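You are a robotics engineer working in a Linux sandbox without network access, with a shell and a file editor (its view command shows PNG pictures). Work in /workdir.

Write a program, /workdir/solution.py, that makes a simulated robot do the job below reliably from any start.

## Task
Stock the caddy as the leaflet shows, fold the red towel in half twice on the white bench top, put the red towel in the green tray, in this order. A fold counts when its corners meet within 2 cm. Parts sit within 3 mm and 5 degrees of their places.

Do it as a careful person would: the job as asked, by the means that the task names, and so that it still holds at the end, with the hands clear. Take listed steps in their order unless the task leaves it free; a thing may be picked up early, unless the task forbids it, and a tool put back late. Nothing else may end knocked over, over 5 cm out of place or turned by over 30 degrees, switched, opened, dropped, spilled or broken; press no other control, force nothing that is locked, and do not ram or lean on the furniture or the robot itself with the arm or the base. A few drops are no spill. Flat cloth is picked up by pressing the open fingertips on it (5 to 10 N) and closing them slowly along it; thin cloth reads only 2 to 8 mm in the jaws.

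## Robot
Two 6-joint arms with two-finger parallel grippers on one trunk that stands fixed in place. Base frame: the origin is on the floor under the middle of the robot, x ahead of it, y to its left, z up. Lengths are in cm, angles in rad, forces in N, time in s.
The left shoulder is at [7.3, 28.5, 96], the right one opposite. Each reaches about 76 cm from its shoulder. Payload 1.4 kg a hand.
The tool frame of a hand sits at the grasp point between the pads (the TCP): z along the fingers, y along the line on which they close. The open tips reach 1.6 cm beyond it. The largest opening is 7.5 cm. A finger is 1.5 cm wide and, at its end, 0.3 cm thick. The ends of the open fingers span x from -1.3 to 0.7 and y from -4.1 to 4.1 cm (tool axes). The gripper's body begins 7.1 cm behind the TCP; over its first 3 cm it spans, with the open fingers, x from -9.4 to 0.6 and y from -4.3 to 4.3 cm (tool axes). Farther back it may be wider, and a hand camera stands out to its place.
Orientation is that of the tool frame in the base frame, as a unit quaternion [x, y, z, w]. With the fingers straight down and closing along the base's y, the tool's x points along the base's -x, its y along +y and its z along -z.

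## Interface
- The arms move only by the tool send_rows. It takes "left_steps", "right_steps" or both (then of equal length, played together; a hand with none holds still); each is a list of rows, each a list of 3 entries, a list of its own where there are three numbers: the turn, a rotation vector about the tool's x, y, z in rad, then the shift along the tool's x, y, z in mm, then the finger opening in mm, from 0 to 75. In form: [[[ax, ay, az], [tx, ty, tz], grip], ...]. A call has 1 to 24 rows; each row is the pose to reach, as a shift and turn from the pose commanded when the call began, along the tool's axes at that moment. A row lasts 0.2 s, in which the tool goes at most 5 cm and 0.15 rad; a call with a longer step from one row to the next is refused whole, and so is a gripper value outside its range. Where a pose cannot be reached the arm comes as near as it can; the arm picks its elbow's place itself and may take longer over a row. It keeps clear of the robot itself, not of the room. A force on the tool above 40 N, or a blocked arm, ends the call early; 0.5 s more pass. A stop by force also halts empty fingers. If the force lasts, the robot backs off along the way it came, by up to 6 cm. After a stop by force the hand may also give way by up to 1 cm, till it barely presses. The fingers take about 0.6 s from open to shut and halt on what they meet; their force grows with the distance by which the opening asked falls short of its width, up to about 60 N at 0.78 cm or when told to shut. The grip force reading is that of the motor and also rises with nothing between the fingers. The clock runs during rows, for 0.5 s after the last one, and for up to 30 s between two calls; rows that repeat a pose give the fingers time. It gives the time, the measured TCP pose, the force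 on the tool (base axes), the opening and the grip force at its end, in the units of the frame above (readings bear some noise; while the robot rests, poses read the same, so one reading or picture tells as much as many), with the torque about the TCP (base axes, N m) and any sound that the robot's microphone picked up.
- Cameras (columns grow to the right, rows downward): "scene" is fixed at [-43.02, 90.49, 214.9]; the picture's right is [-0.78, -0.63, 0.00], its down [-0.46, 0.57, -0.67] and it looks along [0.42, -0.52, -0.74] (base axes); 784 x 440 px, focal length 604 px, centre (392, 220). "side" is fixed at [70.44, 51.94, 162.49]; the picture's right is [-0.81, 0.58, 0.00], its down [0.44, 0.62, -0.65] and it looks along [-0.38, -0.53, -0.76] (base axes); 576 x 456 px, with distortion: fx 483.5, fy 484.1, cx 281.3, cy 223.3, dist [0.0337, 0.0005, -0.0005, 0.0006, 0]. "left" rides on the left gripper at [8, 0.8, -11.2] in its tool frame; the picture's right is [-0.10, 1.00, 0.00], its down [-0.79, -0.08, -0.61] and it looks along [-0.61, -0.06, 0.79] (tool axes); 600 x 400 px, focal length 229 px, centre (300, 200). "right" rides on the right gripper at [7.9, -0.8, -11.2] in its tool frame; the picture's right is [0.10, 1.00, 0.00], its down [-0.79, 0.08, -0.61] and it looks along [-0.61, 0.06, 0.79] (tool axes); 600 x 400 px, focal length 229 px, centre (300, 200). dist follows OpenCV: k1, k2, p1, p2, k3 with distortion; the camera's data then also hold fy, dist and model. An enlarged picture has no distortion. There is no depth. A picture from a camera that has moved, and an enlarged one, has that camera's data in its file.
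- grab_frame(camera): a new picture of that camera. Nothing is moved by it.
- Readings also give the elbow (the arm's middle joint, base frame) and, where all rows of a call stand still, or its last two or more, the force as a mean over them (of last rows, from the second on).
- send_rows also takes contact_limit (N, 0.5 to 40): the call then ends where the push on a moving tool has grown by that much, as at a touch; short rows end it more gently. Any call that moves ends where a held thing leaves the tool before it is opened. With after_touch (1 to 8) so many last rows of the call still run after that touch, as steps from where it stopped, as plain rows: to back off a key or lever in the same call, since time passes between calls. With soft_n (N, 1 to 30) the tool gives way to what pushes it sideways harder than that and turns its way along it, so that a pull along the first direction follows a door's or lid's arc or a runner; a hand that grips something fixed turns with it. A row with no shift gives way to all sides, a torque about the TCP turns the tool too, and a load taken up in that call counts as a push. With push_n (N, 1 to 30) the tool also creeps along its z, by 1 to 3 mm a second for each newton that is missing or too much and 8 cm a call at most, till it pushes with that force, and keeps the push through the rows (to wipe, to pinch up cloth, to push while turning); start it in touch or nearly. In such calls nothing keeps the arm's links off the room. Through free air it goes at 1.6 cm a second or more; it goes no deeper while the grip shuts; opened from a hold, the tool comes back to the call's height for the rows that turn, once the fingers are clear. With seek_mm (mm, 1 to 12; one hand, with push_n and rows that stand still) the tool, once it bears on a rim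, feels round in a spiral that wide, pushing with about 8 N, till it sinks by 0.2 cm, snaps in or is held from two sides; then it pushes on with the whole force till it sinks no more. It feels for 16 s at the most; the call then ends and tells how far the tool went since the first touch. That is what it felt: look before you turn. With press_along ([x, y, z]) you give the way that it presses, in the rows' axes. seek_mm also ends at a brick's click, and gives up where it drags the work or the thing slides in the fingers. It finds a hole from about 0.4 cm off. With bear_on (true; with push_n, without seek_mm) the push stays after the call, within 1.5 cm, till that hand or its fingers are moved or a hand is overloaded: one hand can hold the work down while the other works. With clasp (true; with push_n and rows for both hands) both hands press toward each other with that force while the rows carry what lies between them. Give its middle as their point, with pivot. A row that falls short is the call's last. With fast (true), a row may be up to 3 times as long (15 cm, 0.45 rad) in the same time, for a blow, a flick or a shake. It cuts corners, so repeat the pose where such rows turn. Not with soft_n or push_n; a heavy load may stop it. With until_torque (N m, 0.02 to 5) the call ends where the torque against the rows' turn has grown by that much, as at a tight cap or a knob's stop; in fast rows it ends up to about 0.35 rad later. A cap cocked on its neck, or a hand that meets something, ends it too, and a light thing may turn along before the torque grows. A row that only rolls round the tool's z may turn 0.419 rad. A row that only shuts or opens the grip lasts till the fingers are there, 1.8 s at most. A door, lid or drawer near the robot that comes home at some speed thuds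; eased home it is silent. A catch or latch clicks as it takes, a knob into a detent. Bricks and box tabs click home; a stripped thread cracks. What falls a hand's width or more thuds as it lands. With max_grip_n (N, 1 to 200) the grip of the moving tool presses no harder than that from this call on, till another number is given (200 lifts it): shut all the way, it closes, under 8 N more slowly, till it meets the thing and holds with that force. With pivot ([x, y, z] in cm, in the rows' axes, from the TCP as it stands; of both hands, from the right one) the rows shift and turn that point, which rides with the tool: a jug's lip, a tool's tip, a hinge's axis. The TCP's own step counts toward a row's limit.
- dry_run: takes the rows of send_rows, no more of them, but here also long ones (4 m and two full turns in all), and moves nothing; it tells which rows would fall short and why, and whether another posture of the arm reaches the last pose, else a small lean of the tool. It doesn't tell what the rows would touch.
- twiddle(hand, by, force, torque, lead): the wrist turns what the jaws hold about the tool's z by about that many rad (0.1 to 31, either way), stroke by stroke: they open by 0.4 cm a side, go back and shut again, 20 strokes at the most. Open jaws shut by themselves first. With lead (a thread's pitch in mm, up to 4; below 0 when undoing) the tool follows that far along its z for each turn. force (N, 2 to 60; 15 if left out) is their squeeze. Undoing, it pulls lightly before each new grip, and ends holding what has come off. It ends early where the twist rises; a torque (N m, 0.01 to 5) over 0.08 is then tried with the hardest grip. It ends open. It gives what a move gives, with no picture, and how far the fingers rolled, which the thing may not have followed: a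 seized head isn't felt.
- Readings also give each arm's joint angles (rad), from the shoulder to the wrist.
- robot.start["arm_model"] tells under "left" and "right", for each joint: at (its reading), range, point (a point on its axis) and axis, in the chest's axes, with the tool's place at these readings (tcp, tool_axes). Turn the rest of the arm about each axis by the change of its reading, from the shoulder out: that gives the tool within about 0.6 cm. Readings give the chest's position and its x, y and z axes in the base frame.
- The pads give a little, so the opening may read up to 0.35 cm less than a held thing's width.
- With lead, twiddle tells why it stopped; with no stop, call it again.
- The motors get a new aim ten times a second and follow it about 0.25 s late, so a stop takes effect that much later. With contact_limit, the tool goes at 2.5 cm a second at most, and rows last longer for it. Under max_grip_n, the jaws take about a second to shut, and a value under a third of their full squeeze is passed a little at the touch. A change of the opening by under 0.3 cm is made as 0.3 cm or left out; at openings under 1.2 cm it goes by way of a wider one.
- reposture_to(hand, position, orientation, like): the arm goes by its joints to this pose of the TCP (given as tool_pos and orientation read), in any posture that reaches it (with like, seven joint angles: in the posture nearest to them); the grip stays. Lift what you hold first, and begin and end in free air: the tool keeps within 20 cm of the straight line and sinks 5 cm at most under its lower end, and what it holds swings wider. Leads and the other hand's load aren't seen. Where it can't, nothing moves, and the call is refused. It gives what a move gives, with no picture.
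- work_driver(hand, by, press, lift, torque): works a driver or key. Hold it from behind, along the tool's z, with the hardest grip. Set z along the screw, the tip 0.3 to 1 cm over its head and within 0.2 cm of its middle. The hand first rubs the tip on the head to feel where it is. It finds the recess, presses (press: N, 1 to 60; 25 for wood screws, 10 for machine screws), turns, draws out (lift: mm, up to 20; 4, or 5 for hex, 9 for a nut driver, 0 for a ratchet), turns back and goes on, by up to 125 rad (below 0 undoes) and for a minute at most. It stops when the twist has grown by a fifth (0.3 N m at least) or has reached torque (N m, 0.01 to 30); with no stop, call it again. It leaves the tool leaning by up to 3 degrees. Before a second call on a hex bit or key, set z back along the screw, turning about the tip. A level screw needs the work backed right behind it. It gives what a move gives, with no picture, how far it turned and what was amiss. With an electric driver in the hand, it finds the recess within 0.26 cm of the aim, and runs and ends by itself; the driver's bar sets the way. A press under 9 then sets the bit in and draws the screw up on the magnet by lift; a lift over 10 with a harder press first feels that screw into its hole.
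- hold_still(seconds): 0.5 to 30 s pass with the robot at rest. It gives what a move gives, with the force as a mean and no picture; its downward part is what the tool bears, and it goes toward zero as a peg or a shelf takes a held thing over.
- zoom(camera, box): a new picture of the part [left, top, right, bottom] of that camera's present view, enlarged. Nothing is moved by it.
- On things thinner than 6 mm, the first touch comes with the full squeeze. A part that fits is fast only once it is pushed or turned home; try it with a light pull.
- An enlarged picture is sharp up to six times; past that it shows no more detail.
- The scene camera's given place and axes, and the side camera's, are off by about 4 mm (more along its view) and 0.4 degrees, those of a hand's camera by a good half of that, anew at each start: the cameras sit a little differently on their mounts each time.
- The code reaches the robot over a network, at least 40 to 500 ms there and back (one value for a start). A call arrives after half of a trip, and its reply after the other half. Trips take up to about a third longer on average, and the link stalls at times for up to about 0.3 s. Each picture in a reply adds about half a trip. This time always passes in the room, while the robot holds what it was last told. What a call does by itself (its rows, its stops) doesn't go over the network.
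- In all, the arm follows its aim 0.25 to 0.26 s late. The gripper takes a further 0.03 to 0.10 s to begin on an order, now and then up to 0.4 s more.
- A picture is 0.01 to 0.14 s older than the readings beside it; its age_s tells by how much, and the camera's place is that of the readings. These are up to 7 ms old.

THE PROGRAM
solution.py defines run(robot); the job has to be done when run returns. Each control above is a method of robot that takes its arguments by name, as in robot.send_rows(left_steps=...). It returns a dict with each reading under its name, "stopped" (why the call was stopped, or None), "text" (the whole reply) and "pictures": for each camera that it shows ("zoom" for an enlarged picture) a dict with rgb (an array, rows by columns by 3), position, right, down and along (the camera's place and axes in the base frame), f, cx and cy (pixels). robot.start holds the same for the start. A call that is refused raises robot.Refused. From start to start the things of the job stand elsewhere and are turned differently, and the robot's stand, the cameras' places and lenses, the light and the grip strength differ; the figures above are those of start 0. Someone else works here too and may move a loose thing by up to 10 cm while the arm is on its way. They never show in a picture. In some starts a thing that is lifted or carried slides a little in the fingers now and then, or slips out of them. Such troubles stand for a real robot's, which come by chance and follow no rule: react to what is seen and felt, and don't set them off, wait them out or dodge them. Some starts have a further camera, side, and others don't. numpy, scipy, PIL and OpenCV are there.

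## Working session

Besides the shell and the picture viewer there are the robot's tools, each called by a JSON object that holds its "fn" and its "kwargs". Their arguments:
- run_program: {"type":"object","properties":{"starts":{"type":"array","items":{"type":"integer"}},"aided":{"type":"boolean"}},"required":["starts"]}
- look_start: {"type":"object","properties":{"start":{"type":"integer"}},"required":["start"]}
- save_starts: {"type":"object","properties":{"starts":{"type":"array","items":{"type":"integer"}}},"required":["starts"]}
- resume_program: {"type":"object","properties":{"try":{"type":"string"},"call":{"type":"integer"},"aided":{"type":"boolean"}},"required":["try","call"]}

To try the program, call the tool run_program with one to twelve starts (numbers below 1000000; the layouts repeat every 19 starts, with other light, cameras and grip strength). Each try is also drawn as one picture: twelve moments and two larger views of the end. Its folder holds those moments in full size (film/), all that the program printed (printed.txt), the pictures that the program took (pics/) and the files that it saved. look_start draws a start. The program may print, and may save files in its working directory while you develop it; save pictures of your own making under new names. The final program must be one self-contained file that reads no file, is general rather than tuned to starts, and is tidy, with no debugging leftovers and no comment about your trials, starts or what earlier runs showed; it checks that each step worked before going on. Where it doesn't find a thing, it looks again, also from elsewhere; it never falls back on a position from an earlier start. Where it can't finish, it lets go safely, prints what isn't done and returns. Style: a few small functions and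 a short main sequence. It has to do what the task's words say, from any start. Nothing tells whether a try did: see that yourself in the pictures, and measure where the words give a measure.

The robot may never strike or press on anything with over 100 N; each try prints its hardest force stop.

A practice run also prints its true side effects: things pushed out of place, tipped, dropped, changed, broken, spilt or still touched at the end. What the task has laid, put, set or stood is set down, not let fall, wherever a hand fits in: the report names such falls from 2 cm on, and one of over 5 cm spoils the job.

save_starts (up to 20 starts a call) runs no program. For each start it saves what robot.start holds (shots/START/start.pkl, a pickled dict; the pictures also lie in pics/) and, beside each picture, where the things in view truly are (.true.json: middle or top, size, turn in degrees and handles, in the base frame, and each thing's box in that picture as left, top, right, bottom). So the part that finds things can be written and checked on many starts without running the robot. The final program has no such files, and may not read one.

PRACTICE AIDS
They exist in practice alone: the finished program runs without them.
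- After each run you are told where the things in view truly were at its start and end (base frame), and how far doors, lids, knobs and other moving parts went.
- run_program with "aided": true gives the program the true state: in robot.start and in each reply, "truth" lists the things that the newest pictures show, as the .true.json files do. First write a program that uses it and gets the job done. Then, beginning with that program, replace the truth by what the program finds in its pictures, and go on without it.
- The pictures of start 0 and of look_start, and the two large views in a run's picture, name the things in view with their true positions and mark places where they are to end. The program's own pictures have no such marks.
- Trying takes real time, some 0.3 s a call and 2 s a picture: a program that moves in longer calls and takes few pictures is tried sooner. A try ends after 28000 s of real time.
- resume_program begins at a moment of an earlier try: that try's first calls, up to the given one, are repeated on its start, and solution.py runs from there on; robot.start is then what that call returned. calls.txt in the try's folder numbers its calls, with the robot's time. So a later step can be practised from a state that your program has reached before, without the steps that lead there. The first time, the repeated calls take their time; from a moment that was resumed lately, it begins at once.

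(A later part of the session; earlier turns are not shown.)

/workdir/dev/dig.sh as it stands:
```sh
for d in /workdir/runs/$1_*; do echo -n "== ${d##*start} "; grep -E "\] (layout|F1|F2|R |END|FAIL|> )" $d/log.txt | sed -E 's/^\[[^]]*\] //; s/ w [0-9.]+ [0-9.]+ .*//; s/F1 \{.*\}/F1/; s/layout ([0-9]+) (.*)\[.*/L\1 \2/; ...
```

{"fn": "run_program", "kwargs": {"starts": [227,211,210,214,219,218,222,225,226,216,209,224], "aided": true}}

```text
start 227: the program ran to its end; ended at 994 s after 711 calls; force stops 1, the hardest at 40 N; side effects: none; picture: runs/030_start227/film.png
truly, at the start (base frame, cm): signal horn middle [35.5, -13.9, 80.2], turned 36.0 degrees; sun lotion bottle middle [28.3, -29.0, 80.0], turned -43.0 degrees; sting spray can middle [19.9, -27.5, 79.4], turned 101.0 degrees; lesson wax block middle [21.9, -47.6, 76.7], turned -13.0 degrees; lesson wax block middle [39.0, -49.3, 76.7], turned -134.0 degrees; face zinc stick middle [25.2, -20.4, 77.5], turned 116.0 degrees; face zinc stick middle [23.0, -56.3, 77.5], turned -60.0 degrees; face zinc stick middle [28.0, -41.5, 77.5], turned 35.0 degrees; face zinc stick middle [21.7, -15.3, 77.5], turned 23.0 degrees; red towel middle [34.1, 9.0, 75.9], its own corners [[22.1, 9.0, 74.3], [36.6, 13.9, 74.3], [48.4, 10.4, 76.9], [27.1, -5.3, 74.3]], 34% lying open; white bench top top [51.6, 7.0, 74.0], turned -90.0 degrees; green tray top [34.6, 43.0, 74.4], turned -90.0 degrees; lesson caddy middle [43.1, -30.5, 75.5], turned -90.0 degrees
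truly, at the end (base frame, cm): signal horn middle [49.1, -23.4, 81.0], turned 66.0 degrees; sun lotion bottle middle [49.2, -30.4, 80.8], turned -50.0 degrees; sting spray can middle [49.1, -37.4, 80.2], turned 52.0 degrees; lesson wax block middle [42.9, -25.6, 77.5], turned -90.0 degrees; lesson wax block middle [42.9, -35.4, 77.5], turned 90.0 degrees; face zinc stick middle [37.2, -22.3, 78.3], turned 106.0 degrees; face zinc stick middle [37.1, -27.7, 78.3], turned 91.0 degrees; face zinc stick middle [37.2, -33.1, 78.3], turned 134.0 degrees; face zinc stick middle [37.1, -38.6, 78.3], turned -36.0 degrees; red towel middle [34.7, 44.4, 75.6], its own corners [[26.0, 51.3, 74.7], [25.0, 52.3, 75.3], [25.3, 52.0, 76.1], [26.4, 52.4, 77.0]], 26% lying open; white bench top top [51.6, 7.0, 74.0], turned -90.0 degrees; green tray top [34.6, 43.0, 74.4], turned -90.0 degrees; green tray middle [34.6, 43.0, 76.0], turned -90.0 degrees; lesson caddy middle [43.1, -30.5, 75.5], turned -90.0 degrees
Done: the caddy is stocked and the towel lies folded in the tray.

start 211: the program ran to its end; ended at 684 s after 470 calls; force stops 0; side effects: none; picture: runs/030_start211/film.png
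truly, at the start (base frame, cm): signal horn middle [48.0, -41.0, 80.2], turned -2.0 degrees; sun lotion bottle middle [49.1, -34.8, 80.0], turned -102.0 degrees; sting spray can middle [47.1, -13.6, 79.4], turned 85.0 degrees; lesson wax block middle [39.2, -48.1, 76.7], turned -73.0 degrees; lesson wax block middle [39.2, -31.9, 76.7], turned -6.0 degrees; face zinc stick middle [62.1, -49.0, 77.5], turned -98.0 degrees; face zinc stick middle [55.6, -39.8, 77.5], turned -78.0 degrees; face zinc stick middle [45.9, -5.2, 77.5], turned 143.0 degrees; face zinc stick middle [49.4, -23.3, 77.5], turned 12.0 degrees; red towel middle [55.2, 14.5, 75.9], its own corners [[46.8, 23.9, 74.3], [59.9, 18.4, 74.3], [68.4, 6.9, 76.8], [41.1, 3.7, 74.3]], 37% lying open; white bench top top [71.6, 12.0, 74.0], turned -90.0 degrees; green tray top [54.6, 48.0, 74.4], turned -90.0 degrees
truly, at the end (base frame, cm): signal horn middle [69.0, -18.4, 81.0], turned -12.0 degrees; sun lotion bottle middle [69.0, -25.4, 80.8], turned -63.0 degrees; sting spray can middle [69.1, -32.6, 80.2], turned 64.0 degrees; lesson wax block middle [63.0, -20.4, 77.5], turned 90.0 degrees; lesson wax block middle [63.0, -30.5, 77.5], turned -90.0 degrees; face zinc stick middle [57.0, -17.5, 78.3], turned -29.0 degrees; face zinc stick middle [57.2, -22.9, 78.3], turned -9.0 degrees; face zinc stick middle [57.2, -28.3, 78.3], turned 163.0 degrees; face zinc stick middle [57.2, -33.6, 78.3], turned 1.0 degrees; red towel middle [53.7, 49.0, 75.6], its own corners [[45.1, 55.6, 74.7], [43.7, 56.3, 75.0], [44.1, 56.8, 76.1], [44.9, 57.2, 76.5]], 27% lying open; white bench top top [71.6, 12.0, 74.0], turned -90.0 degrees; green tray top [54.6, 48.0, 74.4], turned -90.0 degrees; green tray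 middle [54.6, 48.0, 76.0], turned -90.0 degrees
Done: the caddy is stocked and the towel lies folded in the tray.

start 210: the program ran to its end; ended at 533 s after 413 calls; force stops 0; side effects: none; picture: runs/030_start210/film.png
truly, at the start (base frame, cm): signal horn middle [31.9, -45.5, 80.2], turned -39.0 degrees; sun lotion bottle middle [21.0, -13.1, 80.0], turned 42.0 degrees; sting spray can middle [34.0, -18.1, 79.4], turned -81.0 degrees; lesson wax block middle [27.1, -26.3, 76.7], turned 146.0 degrees; lesson wax block middle [41.7, -40.7, 76.7], turned 179.0 degrees; face zinc stick middle [33.5, -11.1, 77.5], turned -97.0 degrees; face zinc stick middle [28.3, -39.0, 77.5], turned -172.0 degrees; face zinc stick middle [27.7, -13.0, 77.5], turned -64.0 degrees; face zinc stick middle [35.7, -31.1, 77.5], turned -92.0 degrees; red towel middle [42.1, 13.9, 75.9], its own corners [[30.0, 15.1, 74.3], [43.8, 19.6, 74.3], [55.7, 18.1, 77.5], [38.6, -2.9, 74.3]], 35% lying open; white bench top top [56.6, 12.0, 74.0], turned -90.0 degrees; green tray top [39.6, 48.0, 74.4], turned -90.0 degrees; lesson caddy middle [48.1, -25.5, 75.5], turned -90.0 degrees; leaflet middle [77.9, -18.1, 87.3], turned -80.0 degrees
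truly, at the end (base frame, cm): signal horn middle [54.2, -18.6, 81.0], turned 51.0 degrees; sun lotion bottle middle [54.2, -25.6, 80.8], turned 45.0 degrees; sting spray can middle [54.2, -32.4, 80.2], turned -99.0 degrees; lesson wax block middle [47.9, -20.6, 77.5], turned -90.0 degrees; lesson wax block middle [48.0, -30.5, 77.5], turned 90.0 degrees; face zinc stick middle [42.2, -17.3, 78.3], turned -87.0 degrees; face zinc stick middle [42.1, -22.9, 78.3], turned -62.0 degrees; face zinc stick middle [42.2, -28.3, 78.3], turned -64.0 degrees; face zinc stick middle [42.2, -33.5, 78.3], turned -102.0 degrees; red towel middle [40.0, 48.6, 75.6], its own corners [[31.2, 56.0, 74.7], [30.5, 56.5, 75.6], [30.8, 56.5, 76.3], [31.6, 56.8, 76.9]], 26% lying open; white bench top top [56.6, 12.0, 74.0], turned -90.0 degrees; green tray top [39.6, 48.0, 74.4], turned -90.0 degrees; green tray middle [39.6, 48.0, 76.0], turned -90.0 degrees; lesson caddy middle [48.1, -25.5, 75.5], turned -90.0 degrees
Done: the caddy is stocked and the towel lies folded in the tray.

start 214: the program ran to its end; ended at 715 s after 434 calls; force stops 0; side effects: none; picture: runs/030_start214/film.png
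truly, at the start (base frame, cm): signal horn middle [38.7, -37.9, 80.2], turned -164.0 degrees; sun lotion bottle middle [38.5, -25.9, 80.0], turned 5.0 degrees; sting spray can middle [44.7, -14.1, 79.4], turned 69.0 degrees; lesson wax block middle [30.8, -43.3, 76.7], turned 36.0 degrees; lesson wax block middle [35.2, -52.4, 76.7], turned 139.0 degrees; face zinc stick middle [49.6, -49.6, 77.5], turned -108.0 degrees; face zinc stick middle [33.3, -15.6, 77.5], turned -74.0 degrees; face zinc stick middle [27.7, -24.2, 77.5], turned 27.0 degrees; face zinc stick middle [32.7, -25.5, 77.5], turned 79.0 degrees; red towel middle [43.8, 1.0, 75.9], its own corners [[32.8, 6.3, 74.3], [47.3, 5.9, 74.3], [58.4, -0.4, 76.7], [34.2, -13.5, 74.3]], 35% lying open; white bench top top [61.6, 7.0, 74.0], turned -90.0 degrees; green tray top [44.6, 43.0, 74.4], turned -90.0 degrees; lesson caddy middle [53.1, -30.5, 75.5], turned -90.0 degrees
truly, at the end (base frame, cm): signal horn middle [59.2, -23.6, 81.0], turned -94.0 degrees; sun lotion bottle middle [59.1, -30.5, 80.8], turned -6.0 degrees; sting spray can middle [59.2, -37.4, 80.2], turned 39.0 degrees; lesson wax block middle [53.0, -25.6, 77.5], turned -90.0 degrees; lesson wax block middle [52.9, -35.5, 77.5], turned 91.0 degrees; face zinc stick middle [47.2, -22.5, 78.3], turned -37.0 degrees; face zinc stick middle [47.2, -27.9, 78.3], turned -53.0 degrees; face zinc stick middle [47.2, -33.1, 78.3], turned 27.0 degrees; face zinc stick middle [47.2, -38.6, 78.3], turned 59.0 degrees; red towel middle [44.0, 43.6, 75.6], its own corners [[34.8, 49.7, 74.7], [33.3, 50.5, 75.3], [33.3, 49.8, 76.1], [34.7, 50.5, 76.4]], 26% lying open; white bench top top [61.6, 7.0, 74.0], turned -90.0 degrees; green tray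 top [44.6, 43.0, 74.4], turned -90.0 degrees; green tray middle [44.6, 43.0, 76.0], turned -90.0 degrees; lesson caddy middle [53.1, -30.5, 75.5], turned -90.0 degrees
Done: the caddy is stocked and the towel lies folded in the tray.

start 219: the program ran to its end; ended at 571 s after 396 calls; force stops 0; side effects: none; picture: runs/030_start219/film.png
truly, at the start (base frame, cm): signal horn middle [28.8, -60.0, 80.2], turned 28.0 degrees; sun lotion bottle middle [52.1, -59.4, 80.0], turned -19.0 degrees; sting spray can middle [50.1, -20.1, 79.4], turned 22.0 degrees; lesson wax block middle [38.3, -58.1, 76.7], turned 125.0 degrees; lesson wax block middle [40.2, -19.9, 76.7], turned -178.0 degrees; face zinc stick middle [39.7, -37.2, 77.5], turned -103.0 degrees; face zinc stick middle [30.4, -12.8, 77.5], turned 3.0 degrees; face zinc stick middle [37.6, -25.9, 77.5], turned 154.0 degrees; face zinc stick middle [29.7, -37.1, 77.5], turned -138.0 degrees; red towel middle [44.1, 6.2, 75.9], its own corners [[32.1, 8.4, 74.3], [46.2, 11.6, 74.3], [58.4, 8.9, 76.7], [38.8, -9.6, 74.3]], 34% lying open; white bench top top [61.6, 2.0, 74.0], turned -90.0 degrees; green tray top [44.6, 38.0, 74.4], turned -90.0 degrees; lesson caddy middle [53.1, -35.5, 75.5], turned -90.0 degrees; green tray middle [44.6, 38.0, 76.0], turned -90.0 degrees
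truly, at the end (base frame, cm): signal horn middle [59.2, -28.5, 81.0], turned 48.0 degrees; sun lotion bottle middle [59.2, -35.5, 80.8], turned -18.0 degrees; sting spray can middle [59.0, -42.6, 80.2], turned 0.0 degrees; lesson wax block middle [52.9, -30.6, 77.5], turned 90.0 degrees; lesson wax block middle [53.0, -40.4, 77.5], turned 90.0 degrees; face zinc stick middle [47.2, -27.4, 78.3], turned -43.0 degrees; face zinc stick middle [47.1, -32.9, 78.3], turned 13.0 degrees; face zinc stick middle [47.2, -38.3, 78.3], turned 84.0 degrees; face zinc stick middle [47.2, -43.5, 78.3], turned -118.0 degrees; red towel middle [44.9, 38.9, 75.6], its own corners [[36.2, 45.9, 74.7], [35.3, 46.8, 75.3], [34.9, 46.4, 76.0], [35.9, 46.4, 76.7]], 26% lying open; white bench top top [61.6, 2.0, 74.0], turned -90.0 degrees; green tray top [44.6, 38.0, 74.4], turned -90.0 degrees; green tray middle [44.6, 38.0, 76.0], turned -90.0 degrees; lesson caddy middle [53.1, -35.5, 75.5], turned -90.0 degrees
Done: the caddy is stocked and the towel lies folded in the tray.

start 218: the program ran to its end; ended at 614 s after 415 calls; force stops 0; side effects: none; picture: runs/030_start218/film.png
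truly, at the start (base frame, cm): signal horn middle [38.7, -54.1, 80.2], turned -72.0 degrees; sun lotion bottle middle [44.3, -31.6, 80.0], turned -82.0 degrees; sting spray can middle [50.0, -12.7, 79.4], turned 165.0 degrees; lesson wax block middle [41.9, -37.9, 76.7], turned 168.0 degrees; lesson wax block middle [31.9, -51.6, 76.7], turned 93.0 degrees; face zinc stick middle [36.2, -12.0, 77.5], turned -86.0 degrees; face zinc stick middle [34.7, -39.4, 77.5], turned 97.0 degrees; face zinc stick middle [35.2, -21.0, 77.5], turned -105.0 degrees; face zinc stick middle [44.3, -44.9, 77.5], turned 17.0 degrees; red towel middle [56.5, 1.9, 75.9], its own corners [[45.3, 7.5, 74.3], [59.9, 6.5, 74.3], [71.1, -0.8, 76.7], [46.1, -11.1, 74.9]], 34% lying open; white bench top top [66.6, 7.0, 74.0], turned -90.0 degrees; green tray top [49.6, 43.0, 74.4], turned -90.0 degrees
truly, at the end (base frame, cm): signal horn middle [64.2, -23.4, 81.0], turned -68.0 degrees; sun lotion bottle middle [64.2, -30.5, 80.8], turned -82.0 degrees; sting spray can middle [64.2, -37.5, 80.2], turned 140.0 degrees; lesson wax block middle [58.0, -25.5, 77.5], turned -90.0 degrees; lesson wax block middle [58.0, -35.6, 77.5], turned -90.0 degrees; face zinc stick middle [52.1, -22.4, 78.3], turned -66.0 degrees; face zinc stick middle [52.2, -27.8, 78.3], turned 167.0 degrees; face zinc stick middle [52.2, -33.1, 78.3], turned -75.0 degrees; face zinc stick middle [52.2, -38.6, 78.3], turned 28.0 degrees; red towel middle [49.2, 43.3, 75.6], its own corners [[40.4, 50.2, 74.7], [40.0, 51.2, 75.3], [38.8, 51.2, 75.8], [40.3, 51.2, 76.5]], 26% lying open; white bench top top [66.6, 7.0, 74.0], turned -90.0 degrees; green tray top [49.6, 43.0, 74.4], turned -90.0 degrees; green tray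 middle [49.6, 43.0, 76.0], turned -90.0 degrees; lesson caddy middle [58.1, -30.5, 75.5], turned -90.0 degrees
Done: the caddy is stocked and the towel lies folded in the tray.

start 222: the program ran to its end; ended at 864 s after 598 calls; force stops 0; side effects: none; picture: runs/030_start222/film.png
truly, at the start (base frame, cm): signal horn middle [28.4, -21.9, 80.2], turned 80.0 degrees; sun lotion bottle middle [40.6, -50.0, 80.0], turned 112.0 degrees; sting spray can middle [23.3, -49.1, 79.4], turned 105.0 degrees; lesson wax block middle [32.1, -54.2, 76.7], turned -138.0 degrees; lesson wax block middle [33.5, -30.5, 76.7], turned -112.0 degrees; face zinc stick middle [34.5, -19.9, 77.5], turned -171.0 degrees; face zinc stick middle [34.4, -43.9, 77.5], turned -170.0 degrees; face zinc stick middle [49.9, -11.2, 77.5], turned 149.0 degrees; face zinc stick middle [33.0, -13.4, 77.5], turned -106.0 degrees; red towel middle [43.4, 8.2, 75.9], its own corners [[35.5, 17.6, 74.3], [48.5, 12.0, 74.4], [56.2, 0.2, 77.5], [28.7, -2.1, 74.3]], 37% lying open; white bench top top [56.6, 7.0, 74.0], turned -90.0 degrees; green tray top [39.6, 43.0, 74.4], turned -90.0 degrees; lesson caddy middle [48.1, -30.5, 75.5], turned -90.0 degrees
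truly, at the end (base frame, cm): signal horn middle [54.2, -23.6, 81.0], turned 89.0 degrees; sun lotion bottle middle [54.2, -30.5, 80.8], turned 140.0 degrees; sting spray can middle [54.2, -37.4, 80.2], turned 175.0 degrees; lesson wax block middle [47.9, -25.5, 77.5], turned 90.0 degrees; lesson wax block middle [47.9, -35.5, 77.5], turned 90.0 degrees; face zinc stick middle [42.2, -22.5, 78.3], turned -141.0 degrees; face zinc stick middle [42.2, -27.9, 78.3], turned -90.0 degrees; face zinc stick middle [42.2, -33.3, 78.3], turned 180.0 degrees; face zinc stick middle [42.2, -38.6, 78.3], turned -146.0 degrees; red towel middle [40.2, 44.2, 75.7], its own corners [[31.9, 51.6, 74.7], [31.3, 52.4, 75.3], [29.7, 51.4, 75.6], [31.2, 51.7, 76.3]], 26% lying open; white bench top top [56.6, 7.0, 74.0], turned -90.0 degrees; green tray top [39.6, 43.0, 74.4], turned -90.0 degrees; green tray middle [39.6, 43.0, 76.0], turned -90.0 degrees; lesson caddy middle [48.1, -30.5, 75.5], turned -90.0 degrees
Done: the caddy is stocked and the towel lies folded in the tray.

start 225: the program ran to its end; ended at 611 s after 413 calls; force stops 0; side effects: none; picture: runs/030_start225/film.png
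truly, at the start (base frame, cm): signal horn middle [51.3, -45.5, 80.2], turned 0.0 degrees; sun lotion bottle middle [32.7, -38.0, 80.0], turned -171.0 degrees; sting spray can middle [26.2, -16.4, 79.4], turned 91.0 degrees; lesson wax block middle [27.7, -54.2, 76.7], turned 116.0 degrees; lesson wax block middle [43.6, -16.1, 76.7], turned -176.0 degrees; face zinc stick middle [27.1, -33.9, 77.5], turned -180.0 degrees; face zinc stick middle [35.8, -52.7, 77.5], turned -111.0 degrees; face zinc stick middle [41.2, -47.2, 77.5], turned -166.0 degrees; face zinc stick middle [33.7, -16.4, 77.5], turned 13.0 degrees; red towel middle [36.2, 9.1, 75.9], its own corners [[24.1, 11.3, 74.3], [38.2, 14.6, 74.3], [50.6, 11.7, 76.8], [30.8, -6.9, 74.3]], 35% lying open; white bench top top [56.6, 7.0, 74.0], turned -90.0 degrees; green tray top [39.6, 43.0, 74.4], turned -90.0 degrees; lesson caddy middle [48.1, -30.5, 75.5], turned -90.0 degrees
truly, at the end (base frame, cm): signal horn middle [54.1, -23.4, 81.0], turned 80.0 degrees; sun lotion bottle middle [54.1, -30.4, 80.8], turned -152.0 degrees; sting spray can middle [54.2, -37.5, 80.2], turned 31.0 degrees; lesson wax block middle [47.9, -25.5, 77.5], turned -90.0 degrees; lesson wax block middle [48.0, -35.4, 77.5], turned 90.0 degrees; face zinc stick middle [42.2, -22.3, 78.3], turned -80.0 degrees; face zinc stick middle [42.2, -27.7, 78.3], turned -21.0 degrees; face zinc stick middle [42.1, -33.2, 78.3], turned 153.0 degrees; face zinc stick middle [42.2, -38.5, 78.3], turned -27.0 degrees; red towel middle [38.9, 43.7, 75.6], its own corners [[30.1, 51.1, 74.7], [29.3, 51.9, 75.4], [29.2, 51.2, 76.2], [30.7, 51.6, 76.7]], 26% lying open; white bench top top [56.6, 7.0, 74.0], turned -90.0 degrees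; green tray top [39.6, 43.0, 74.4], turned -90.0 degrees; green tray middle [39.6, 43.0, 76.0], turned -90.0 degrees; lesson caddy middle [48.1, -30.5, 75.5], turned -90.0 degrees
Done: the caddy is stocked and the towel lies folded in the tray.

start 226: the program ran to its end; ended at 342 s after 281 calls; force stops 0; side effects: none; picture: runs/030_start226/film.png
truly, at the start (base frame, cm): signal horn middle [35.2, -17.7, 80.2], turned -174.0 degrees; sun lotion bottle middle [38.5, -33.1, 80.0], turned 54.0 degrees; sting spray can middle [29.7, -41.1, 79.4], turned 66.0 degrees; lesson wax block middle [31.2, -61.4, 76.7], turned -56.0 degrees; lesson wax block middle [38.1, -50.7, 76.7], turned -170.0 degrees; face zinc stick middle [31.3, -31.1, 77.5], turned 13.0 degrees; face zinc stick middle [38.9, -59.4, 77.5], turned -51.0 degrees; face zinc stick middle [41.7, -17.2, 77.5], turned -68.0 degrees; face zinc stick middle [29.2, -18.4, 77.5], turned 169.0 degrees; red towel middle [43.0, -0.4, 76.0], its own corners [[32.6, 4.9, 74.3], [47.3, 4.3, 74.3], [57.7, -2.6, 75.5], [33.1, -12.4, 74.3]], 34% lying open; white bench top top [61.6, 2.0, 74.0], turned -90.0 degrees; green tray top [44.6, 38.0, 74.4], turned -90.0 degrees; lesson caddy middle [53.1, -35.5, 75.5], turned -90.0 degrees
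truly, at the end (base frame, cm): signal horn middle [59.0, -28.6, 81.0], turned -130.0 degrees; sun lotion bottle middle [59.2, -35.4, 80.8], turned 54.0 degrees; sting spray can middle [59.2, -42.4, 80.2], turned 97.0 degrees; lesson wax block middle [52.9, -30.5, 77.5], turned -89.0 degrees; lesson wax block middle [52.9, -40.6, 77.5], turned 91.0 degrees; face zinc stick middle [31.3, -31.1, 77.5], turned 13.0 degrees; face zinc stick middle [38.9, -59.4, 77.5], turned -51.0 degrees; face zinc stick middle [41.7, -17.2, 77.5], turned -68.0 degrees; face zinc stick middle [31.9, -43.0, 75.3], turned 113.0 degrees; red towel middle [43.0, -0.4, 76.0], its own corners [[32.6, 4.9, 74.3], [47.3, 4.3, 74.3], [57.7, -2.6, 75.5], [33.1, -12.4, 74.3]], 34% lying open; white bench top top [61.6, 2.0, 74.0], turned -90.0 degrees; green tray top [44.6, 38.0, 74.4], turned -90.0 degrees; green tray middle [44.6, 38.0, 76.0], turned -90.0 degrees; lesson caddy middle [53.1, -35.5, 75.5], turned -90.0 degrees
Not done: stocking the caddy, putting the folded towel in the tray; the yellow thing is not in its pocket.

start 216: the program ran to its end; ended at 627 s after 410 calls; force stops 0; side effects: none; picture: runs/030_start216/film.png
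truly, at the start (base frame, cm): signal horn middle [27.5, -32.1, 80.2], turned -82.0 degrees; sun lotion bottle middle [25.0, -56.0, 80.0], turned 168.0 degrees; sting spray can middle [32.9, -12.7, 79.4], turned 54.0 degrees; lesson wax block middle [43.5, -47.1, 76.7], turned 180.0 degrees; lesson wax block middle [29.0, -45.0, 76.7], turned -90.0 degrees; face zinc stick middle [38.2, -56.7, 77.5], turned -64.0 degrees; face zinc stick middle [42.7, -10.5, 77.5], turned 8.0 degrees; face zinc stick middle [32.9, -36.7, 77.5], turned -6.0 degrees; face zinc stick middle [34.0, -31.5, 77.5], turned -72.0 degrees; red towel middle [37.6, 8.1, 75.9], its own corners [[25.4, 10.2, 74.3], [39.5, 13.5, 74.3], [51.8, 11.1, 76.9], [32.7, -7.9, 74.3]], 35% lying open; white bench top top [56.6, 7.0, 74.0], turned -90.0 degrees; green tray top [39.6, 43.0, 74.4], turned -90.0 degrees; lesson caddy middle [48.1, -30.5, 75.5], turned -90.0 degrees
truly, at the end (base frame, cm): signal horn middle [54.0, -23.4, 81.0], turned -61.0 degrees; sun lotion bottle middle [54.2, -30.4, 80.8], turned -102.0 degrees; sting spray can middle [54.2, -37.5, 80.2], turned 14.0 degrees; lesson wax block middle [47.8, -25.6, 77.5], turned 90.0 degrees; lesson wax block middle [47.9, -35.5, 77.5], turned -90.0 degrees; face zinc stick middle [42.2, -22.3, 78.3], turned 86.0 degrees; face zinc stick middle [42.1, -27.7, 78.3], turned 27.0 degrees; face zinc stick middle [42.2, -33.3, 78.3], turned 55.0 degrees; face zinc stick middle [42.2, -38.5, 78.3], turned -122.0 degrees; red towel middle [39.2, 43.6, 75.6], its own corners [[30.2, 51.0, 74.7], [29.0, 51.8, 75.4], [29.7, 50.9, 76.1], [30.5, 51.0, 76.6]], 27% lying open; white bench top top [56.6, 7.0, 74.0], turned -90.0 degrees; green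 tray top [39.6, 43.0, 74.4], turned -90.0 degrees; green tray middle [39.6, 43.0, 76.0], turned -90.0 degrees; lesson caddy middle [48.1, -30.5, 75.5], turned -90.0 degrees
Done: the caddy is stocked and the towel lies folded in the tray.

start 209: the program ran to its end; ended at 566 s after 382 calls; force stops 0; side effects: none; picture: runs/030_start209/film.png
truly, at the start (base frame, cm): signal horn middle [30.0, -32.8, 80.2], turned 179.0 degrees; sun lotion bottle middle [25.6, -50.3, 80.0], turned -160.0 degrees; sting spray can middle [26.9, -41.4, 79.4], turned -7.0 degrees; lesson wax block middle [27.7, -61.5, 76.7], turned -65.0 degrees; lesson wax block middle [34.0, -41.8, 76.7], turned 98.0 degrees; face zinc stick middle [46.4, -61.5, 77.5], turned 45.0 degrees; face zinc stick middle [42.3, -55.6, 77.5], turned -101.0 degrees; face zinc stick middle [32.7, -23.3, 77.5], turned 30.0 degrees; face zinc stick middle [28.1, -11.9, 77.5], turned -30.0 degrees; red towel middle [45.8, -2.7, 75.9], its own corners [[34.5, 2.8, 74.3], [49.3, 1.8, 74.3], [60.0, -5.6, 77.5], [35.0, -15.9, 74.3]], 35% lying open; white bench top top [56.6, -3.0, 74.0], turned -90.0 degrees; green tray top [39.6, 33.0, 74.4], turned -90.0 degrees; lesson caddy middle [48.1, -40.5, 75.5], turned -90.0 degrees; green tray middle [39.6, 33.0, 76.0], turned -90.0 degrees
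truly, at the end (base frame, cm): signal horn middle [54.2, -33.4, 81.0], turned -111.0 degrees; sun lotion bottle middle [54.2, -40.4, 80.8], turned -130.0 degrees; sting spray can middle [54.2, -47.5, 80.2], turned 43.0 degrees; lesson wax block middle [47.9, -35.5, 77.5], turned -90.0 degrees; lesson wax block middle [47.9, -45.6, 77.5], turned 90.0 degrees; face zinc stick middle [42.1, -32.4, 78.3], turned 135.0 degrees; face zinc stick middle [42.1, -37.9, 78.3], turned -141.0 degrees; face zinc stick middle [42.2, -43.3, 78.3], turned -49.0 degrees; face zinc stick middle [42.2, -48.6, 78.3], turned -99.0 degrees; red towel middle [39.5, 34.0, 75.6], its own corners [[30.4, 41.0, 74.7], [29.7, 41.7, 75.3], [29.4, 41.5, 76.0], [30.7, 41.5, 76.5]], 27% lying open; white bench top top [56.6, -3.0, 74.0], turned -90.0 degrees; green tray top [39.6, 33.0, 74.4], turned -90.0 degrees; green tray middle [39.6, 33.0, 76.0], turned -90.0 degrees; lesson caddy middle [48.1, -40.5, 75.5], turned -90.0 degrees
Done: the caddy is stocked and the towel lies folded in the tray.

start 224: the program ran to its end; ended at 594 s after 414 calls; force stops 0; side effects: none; picture: runs/030_start224/film.png
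truly, at the start (base frame, cm): signal horn middle [57.0, -63.2, 80.2], turned -17.0 degrees; sun lotion bottle middle [35.2, -32.7, 80.0], turned -14.0 degrees; sting spray can middle [35.7, -14.5, 79.4], turned 152.0 degrees; lesson wax block middle [36.3, -60.8, 76.7], turned 34.0 degrees; lesson wax block middle [36.0, -50.7, 76.7], turned 144.0 degrees; face zinc stick middle [39.8, -26.3, 77.5], turned 78.0 degrees; face zinc stick middle [45.7, -47.6, 77.5], turned -92.0 degrees; face zinc stick middle [54.3, -21.0, 77.5], turned 85.0 degrees; face zinc stick middle [38.9, -39.3, 77.5], turned 140.0 degrees; red towel middle [53.0, 1.1, 75.9], its own corners [[43.6, 9.2, 74.3], [57.8, 4.8, 74.5], [66.7, -5.2, 76.5], [40.0, -9.4, 74.3]], 36% lying open; white bench top top [66.6, -3.0, 74.0], turned -90.0 degrees; green tray top [49.6, 33.0, 74.4], turned -90.0 degrees
truly, at the end (base frame, cm): signal horn middle [64.2, -33.4, 81.0], turned -26.0 degrees; sun lotion bottle middle [64.0, -40.4, 80.8], turned -13.0 degrees; sting spray can middle [64.2, -47.4, 80.2], turned 102.0 degrees; lesson wax block middle [58.0, -35.6, 77.5], turned 90.0 degrees; lesson wax block middle [58.0, -45.4, 77.5], turned 90.0 degrees; face zinc stick middle [52.1, -32.3, 78.3], turned 118.0 degrees; face zinc stick middle [52.1, -37.8, 78.3], turned -22.0 degrees; face zinc stick middle [52.2, -43.2, 78.3], turned 5.0 degrees; face zinc stick middle [52.2, -48.6, 78.3], turned 140.0 degrees; red towel middle [50.1, 33.1, 75.7], its own corners [[41.6, 40.3, 74.7], [40.7, 41.5, 75.3], [40.7, 41.0, 76.1], [41.3, 41.0, 76.7]], 26% lying open; white bench top top [66.6, -3.0, 74.0], turned -90.0 degrees; green tray top [49.6, 33.0, 74.4], turned -90.0 degrees; green tray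 middle [49.6, 33.0, 76.0], turned -90.0 degrees; lesson caddy middle [58.1, -40.5, 75.5], turned -90.0 degrees
Done: the caddy is stocked and the towel lies folded in the tray.
```

```bash
cd /workdir; bash dev/dig.sh 030; cd dev; python3 q44.py 030 | tail -15; grep -v "^$" ../runs/030_start226/log.txt | tail -40 | cut -c1-200
```

```text
== 209 L0 {'ALLOWANCE': (-0.6, 0.0)} 
spread fold_open F1 [ 0.7 -0.2  0.9] [0.6 0.5 0.2]
fold_strip F2 1.2 (-0.2 0.3 0.3) (0.6 0.0 1.1) (-0.0 0.5 1.9) (-0.3 -0.7 2.3) dT [-0.3 -0.3]
lay_in_tray END 1.3 (0.3 -0.4 0.7) (-0.3 0.3 1.3) (-0.6 0.1 2.0) (0.7 0.1 2.5) K [-9.49  8.46]
== 210 L1 {'ALLOWANCE': (-0.6, 0.0)} 
spread fold_open F1 [ 0.7 -0.1  1.1] [0.4 0.4 0.4]
fold_strip F2 1.3 (-0.2 0.3 0.3) (0.5 0.2 1.3) (-0.1 0.2 2.2) (-0.3 -0.8 2.5) dT [-0.35 -0.55]
lay_in_tray END 1.1 (0.2 -0.4 0.7) (-0.5 0.0 1.6) (-0.2 0.0 2.3) (0.6 0.4 2.9) K [-8.62  8.42]
== 211 L2 {'ALLOWANCE': (-0.6, -0.35)} 
spread fold_open F1 [0.6 0.3 1. ] [0.5 0.4 0.3]
fold_strip F2 1.2 (-0.4 0.0 0.3) (0.2 0.3 1.0) (0.1 0.5 2.0) (0.1 -0.7 2.5) dT [ 0.2 -0.3]
lay_in_tray END 1.6 (0.7 -0.9 0.7) (-0.7 -0.2 1.0) (-0.4 0.3 2.1) (0.4 0.7 2.5) K [-10.22   8.44]
== 214 L5 {'ALLOWANCE': (-0.6, -0.35)} 
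spread fold_open F1 [0.9 0.  1. ] [0.5 0.5 0.1]
fold_strip F2 1.5 (-0.3 0.2 0.3) (0.7 0.2 1.2) (-0.0 0.4 1.9) (-0.3 -0.9 2.2) dT [-0.35 -0.45]
lay_in_tray END 1.7 (0.8 -0.4 0.7) (-0.7 0.4 1.3) (-0.7 -0.3 2.1) (0.7 0.4 2.4) K [-10.61   7.1 ]
== 216 L7 {'ALLOWANCE': (-0.6, -0.35)} 
spread spread fold_open F1 [0.9 0.  1. ] [0.5 0.5 0.2]
fold_strip F2 2.0 (-0.1 0.5 0.3) (0.8 0.4 1.2) (-0.3 0.0 2.0) (-0.5 -1.0 2.4) dT [-0.8  -0.95]
lay_in_tray END 1.7 (0.4 -0.2 0.7) (-0.9 0.6 1.4) (-0.1 -0.3 2.1) (0.7 -0.2 2.6) K [-9.8   8.15]
== 218 L9 {'ALLOWANCE': (-0.6, -0.35)} 
spread fold_open F1 [1.  0.  1.1] [0.6 0.4 0.2]
fold_strip F2 1.5 (-0.5 -0.0 0.3) (0.5 -0.1 1.1) (0.3 0.8 1.9) (-0.2 -0.6 2.2) dT [0.05 0.15]
lay_in_tray END 1.9 (0.5 -0.7 0.7) (0.1 0.3 1.3) (-1.1 0.2 1.8) (0.4 0.3 2.5) K [-9.77  7.92]
== 219 L10 {'ALLOWANCE': (-0.6, 0.0)} 
spread fold_open F1 [1.  0.1 1. ] [0.8 0.4 0.2]
fold_strip F2 1.1 (-0.3 -0.2 0.3) (0.7 -0.1 1.1) (0.1 0.6 1.9) (-0.4 -0.4 2.4) dT [-0.35  0.25]
lay_in_tray END 1.4 (0.6 -0.5 0.7) (-0.3 0.4 1.3) (-0.7 0.0 2.0) (0.3 0.0 2.7) K [-9.1   8.33]
== 222 L13 {'ALLOWANCE': (-0.6, 0.0)} 
spread FAIL spread stopped in row 14 (right hand): the held thing left the tool
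spread FAIL spread stopped in row 17 (right hand): the held thing left the tool
spread FAIL spread stopped in row 5 (right hand): the held thing left the tool
fetch spread spread fold_open F1 [0.7 0.1 1. ] [0.2 0.1 0.6]
fold_strip F2 1.6 (0.1 -0.2 0.3) (0.8 -0.1 1.1) (-0.4 0.9 1.4) (-0.5 -0.5 2.0) dT [-0.9   0.35]
lay_in_tray END 2.2 (0.9 -0.2 0.7) (0.3 0.6 1.3) (-1.3 -0.4 1.6) (0.2 -0.1 2.3) K [-8.54  8.8 ]
== 224 L15 {'ALLOWANCE': (-0.6, -0.35)} 
spread fold_open F1 [1.1 0.2 1. ] [0.6 0.5 0.2]
fold_strip F2 1.4 (-0.4 0.0 0.3) (0.8 0.2 1.1) (-0.0 0.3 2.0) (-0.4 -0.6 2.4) dT [-0.4  -0.25]
lay_in_tray END 1.5 (0.5 -0.6 0.7) (-0.4 0.5 1.3) (-0.4 0.0 2.1) (0.2 0.1 2.7) K [-8.71  7.84]
== 225 L16 {'ALLOWANCE': (-0.6, -0.35)} 
spread spread fold_open F1 [ 0.8 -0.1  0.9] [0.5 0.4 0.2]
fold_strip F2 1.6 (-0.1 0.3 0.4) (0.7 0.3 1.3) (-0.1 0.4 2.1) (-0.4 -1.0 2.3) dT [-0.5 -0.6]
lay_in_tray END 1.6 (0.3 -0.4 0.7) (-0.5 0.5 1.4) (-0.6 -0.2 2.2) (0.9 0.1 2.7) K [-9.5   8.61]
== 226 L17 {'ALLOWANCE': (-0.6, 0.0)} 
== 227 L18 {'ALLOWANCE': (-0.6, 0.0)} 
spread FAIL spread the fingers hold no cloth
spread FAIL spread [22.  9.] is out of the left hand's reach
spread FAIL spread [22.  9.] is out of the left hand's reach
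fetch spread spread FAIL spread the fingers hold no cloth
spread FAIL spread the fingers hold no cloth
spread spread fold_open F1 [0.9 0.2 0.8] [-0.   0.3  0.6]
fold_strip F2 1.2 (-0.2 0.1 0.3) (0.7 0.3 1.2) (-0.3 0.2 2.0) (-0.1 -0.7 2.7) dT [-0.45 -0.4 ]
lay_in_tray END 1.4 (0.3 -0.7 0.7) (-0.7 0.3 1.3) (-0.4 -0.0 2.1) (0.7 0.4 3.0) K [-9.04  8.94]
030 209 sk 0 | aim 14.74 len 28.9 mvfar -1.9 mvnear 1.4 in 2.2 w 0.36 F   0.7 -0.2 | aim 14.71 len 29.0 mvfar -2.1 mvnear 1.2 in 2.1 w 0.45 F   0.6  0.5
030 210 sk 0 | aim 14.74 len 28.6 mvfar -1.4 mvnear 1.6 in 1.5 w 0.38 F   0.7 -0.1 | aim 14.68 len 28.7 mvfar -2.1 mvnear 1.0 in 2.6 w 0.38 F   0.4  0.4
030 211 sk 0 | aim 14.81 len 28.9 mvfar -1.9 mvnear 1.5 in 2.6 w 0.40 F   0.6  0.3 | aim 14.47 len 28.9 mvfar -1.5 mvnear 1.6 in 2.5 w 0.40 F   0.5  0.4
030 214 sk 0 | aim 14.14 len 28.7 mvfar -1.4 mvnear 1.7 in 2.1 w 0.38 F   0.9  0.0 | aim 14.78 len 28.9 mvfar -1.9 mvnear 1.3 in 2.2 w 0.42 F   0.5  0.5
030 216 sk 0 | aim 14.66 len 28.9 mvfar -2.1 mvnear 1.2 in 1.8 w 0.46 F   0.9  0.0 | aim 14.69 len 29.2 mvfar -1.9 mvnear 1.9 in 2.3 w 0.38 F   0.5  0.5
030 218 sk 0 | aim 14.83 len 28.7 mvfar -1.4 mvnear 1.5 in 2.2 w 0.36 F   1.0  0.0 | aim 14.55 len 29.0 mvfar -1.1 mvnear 2.2 in 2.0 w 0.38 F   0.6  0.4
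030 219 sk 0 | aim 14.98 len 28.7 mvfar -1.9 mvnear 1.7 in 2.8 w 0.38 F   1.0  0.1 | aim 14.68 len 28.9 mvfar -1.8 mvnear 2.0 in 2.4 w 0.38 F   0.8  0.4
030 222 sk 0 | aim 15.02 len 29.2 mvfar -2.0 mvnear 2.3 in 1.6 w 0.39 F   0.7  0.1 | aim 14.45 len 29.4 mvfar -1.5 mvnear 2.3 in 1.5 w 0.39 F   0.2  0.1
030 224 sk 0 | aim 15.29 len 29.0 mvfar -1.3 mvnear 1.7 in 1.6 w 0.36 F   1.1  0.2 | aim 14.65 len 28.8 mvfar -1.1 mvnear 2.2 in 2.7 w 0.36 F   0.6  0.5
030 225 sk 0 | aim 14.35 len 29.2 mvfar -1.4 mvnear 2.1 in 2.1 w 0.37 F   0.8 -0.1 | aim 14.62 len 29.0 mvfar -1.4 mvnear 1.9 in 2.3 w 0.38 F   0.5  0.4
030 227 sk 0 | aim 15.00 len 29.4 mvfar -2.2 mvnear 2.2 in 1.6 w 0.37 F   0.9  0.2 | aim 14.49 len 28.4 mvfar -1.6 mvnear 1.5 in 1.7 w 0.39 F  -0.0  0.3
[72 157 p18]   lower True spray low None [-0.07  0.12 -0.36] [-0.09 -0.08 -0.51] [-0.12 -0.15 -2.23] true (array([-0.  ,  0.  , -2.15]), 1)
[78 168 p19]   seated True (array([-0.1 ,  0.1 , -2.25]), 0)
[87 188 p21] take lotion True 4.41 36.5 moved [ 0.2  -0.04] tilt 21
[90 198 p22]   sight lotion foot [-10.38   1.41  15.28] dheld [-0.06 -0.06  0.08] 1.1 err [ 0.14  0.02 -0.02] tilt 1.1 2
[97 216 p23]   sight lotion foot [-0.26  0.02  1.34] dheld [ 0.02 -0.03  0.15] 0.7 err [ 0.16  0.02 -0.06] tilt 1.1 2
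[103 227 p23]   lower True lotion low None [0.14 0.   0.29] [ 0.15 -0.02 -0.52] [ 0.08  0.15 -2.3 ] true (array([-0. ,  0. , -2.2]), 1)
[109 238 p24]   seated True (array([-0.1,  0.1, -2.2]), 0)
[116 253 p26] LOOKAGAIN horn [0.24 0.29]
[122 265 p27] take horn True 3.93 36.3 moved [0.24 0.29] tilt 21
[126 275 p28]   SLID horn [ 0.    0.    0.    0.09 -0.03  0.75]
[126 275 p28]   sight horn foot [-8.85 -4.63 15.95] dheld [ 0.09 -0.15  0.72] 1.0 err [ 0.34  0.1  -0.3 ] tilt 1.4 2
[134 292 p29]   SLID horn [ 0.    0.    0.    0.09 -0.02  0.79]
[134 292 p29]   sight horn foot [-0.31  0.15  1.1 ] dheld [ 0.01 -0.15  0.87] 1.3 err [ 0.31  0.24 -0.25] tilt 0.7 1
[139 304 p29]   lower True horn low None [ 0.21 -0.08 -0.13] [ 0.18  0.12 -0.88] [ 0.18  0.08 -2.25] true (array([-0.2 , -0.1 , -1.95]), 1)
[144 313 p30]   seated True (array([-0.3 , -0.1 , -2.25]), 0)
[153 327 p31] take grey True 2.16 36.5 moved [ 0.13 -0.22] tilt 14
[158 340 p32]   sight grey foot [-7.84  5.55 18.19] dheld [0.14 0.05 0.1 ] 0.8 err [ 0.15 -0.01 -0.07] tilt 3.7 4
[169 369 p33]   sight grey foot [0.1  0.12 2.02] dheld [ 0.22 -0.02  0.07] 0.9 err [ 0.11  0.02 -0.03] tilt 0.2 0
[174 381 p33]   lower True grey low None [-0.   -0.04 -0.31] [-0.11  0.04 -1.02] [-0.1  -0.07 -1.98] true (array([-0.2 , -0.1 , -1.85]), 0)
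[180 391 p34]   seated True (array([-0.2 , -0.1 , -2.25]), 0)
[188 405 p35] take teal True 2.16 35.4 moved [-0.07 -0.21] tilt 42
[193 420 p36]   sight teal foot [-10.74   5.29  18.54] dheld [-0.17 -0.05  0.14] 2.9 err [-9.75 14.84 20.61] tilt 20.4 0
[198 435 p37]   sight teal foot [0.14 0.2  1.64] dheld [0.01 0.01 0.2 ] 1.3 err [ 0.16 -0.09 -0.11] tilt 1.9 0
[203 448 p37]   lower True teal low None [-0.07  0.09 -0.33] [ 0.01  0.03 -0.52] [-0.05  0.01 -2.3 ] true (array([-0.2 ,  0.1 , -2.05]), 2)
[216 471 p38]   seated True (array([-0.2 ,  0.  , -2.25]), 0)
[226 490 p40] take yellow True 2.46 36.3 moved [-0.47 -0.01] tilt 21
[230 500 p41]   sight yellow foot [-10.26   3.01  17.26] dheld [0. 0. 0.] 0.0 err [0.17 0.13 5.  ] tilt 2.6 5
[232 502 p41] STOP stopped in row 1 (right hand): the held thing left the tool; the commanded pose is now the measured one
[232 502 p41] NOTE heard heard: thud sight
[255 550 p50] survey {'yellow': [29.1, -44.2], 'blue': [41.0, -16.8], 'green': [38.4, -59.4], 'pink': [30.7, -30.7]}
[265 566 p52] LOOKAGAIN yellow None
[265 566 p52] take yellow False 4.35 0.0 moved [0. 0.] tilt 13
[283 605 p61] survey {'yellow': [29.0, -44.3], 'blue': [41.1, -16.8], 'green': [38.4, -59.2], 'pink': [30.7, -30.7]}
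[292 620 p63] LOOKAGAIN yellow None
[292 620 p63] take yellow False 4.35 0.1 moved [0. 0.] tilt 13
[311 657 p72] survey {'yellow': [29.2, -43.8], 'blue': [41.0, -16.8], 'green': [38.4, -59.1], 'pink': [30.7, -30.7]}
[320 673 p74] LOOKAGAIN yellow None
[320 673 p74] take yellow False 4.35 0.1 moved [0. 0.] tilt 13
[338 710 p83] survey {'yellow': [28.9, -44.2], 'blue': [41.1, -16.8], 'green': [38.4, -59.1], 'pink': [30.7, -30.7]}
[338 710 p83] DONE
```

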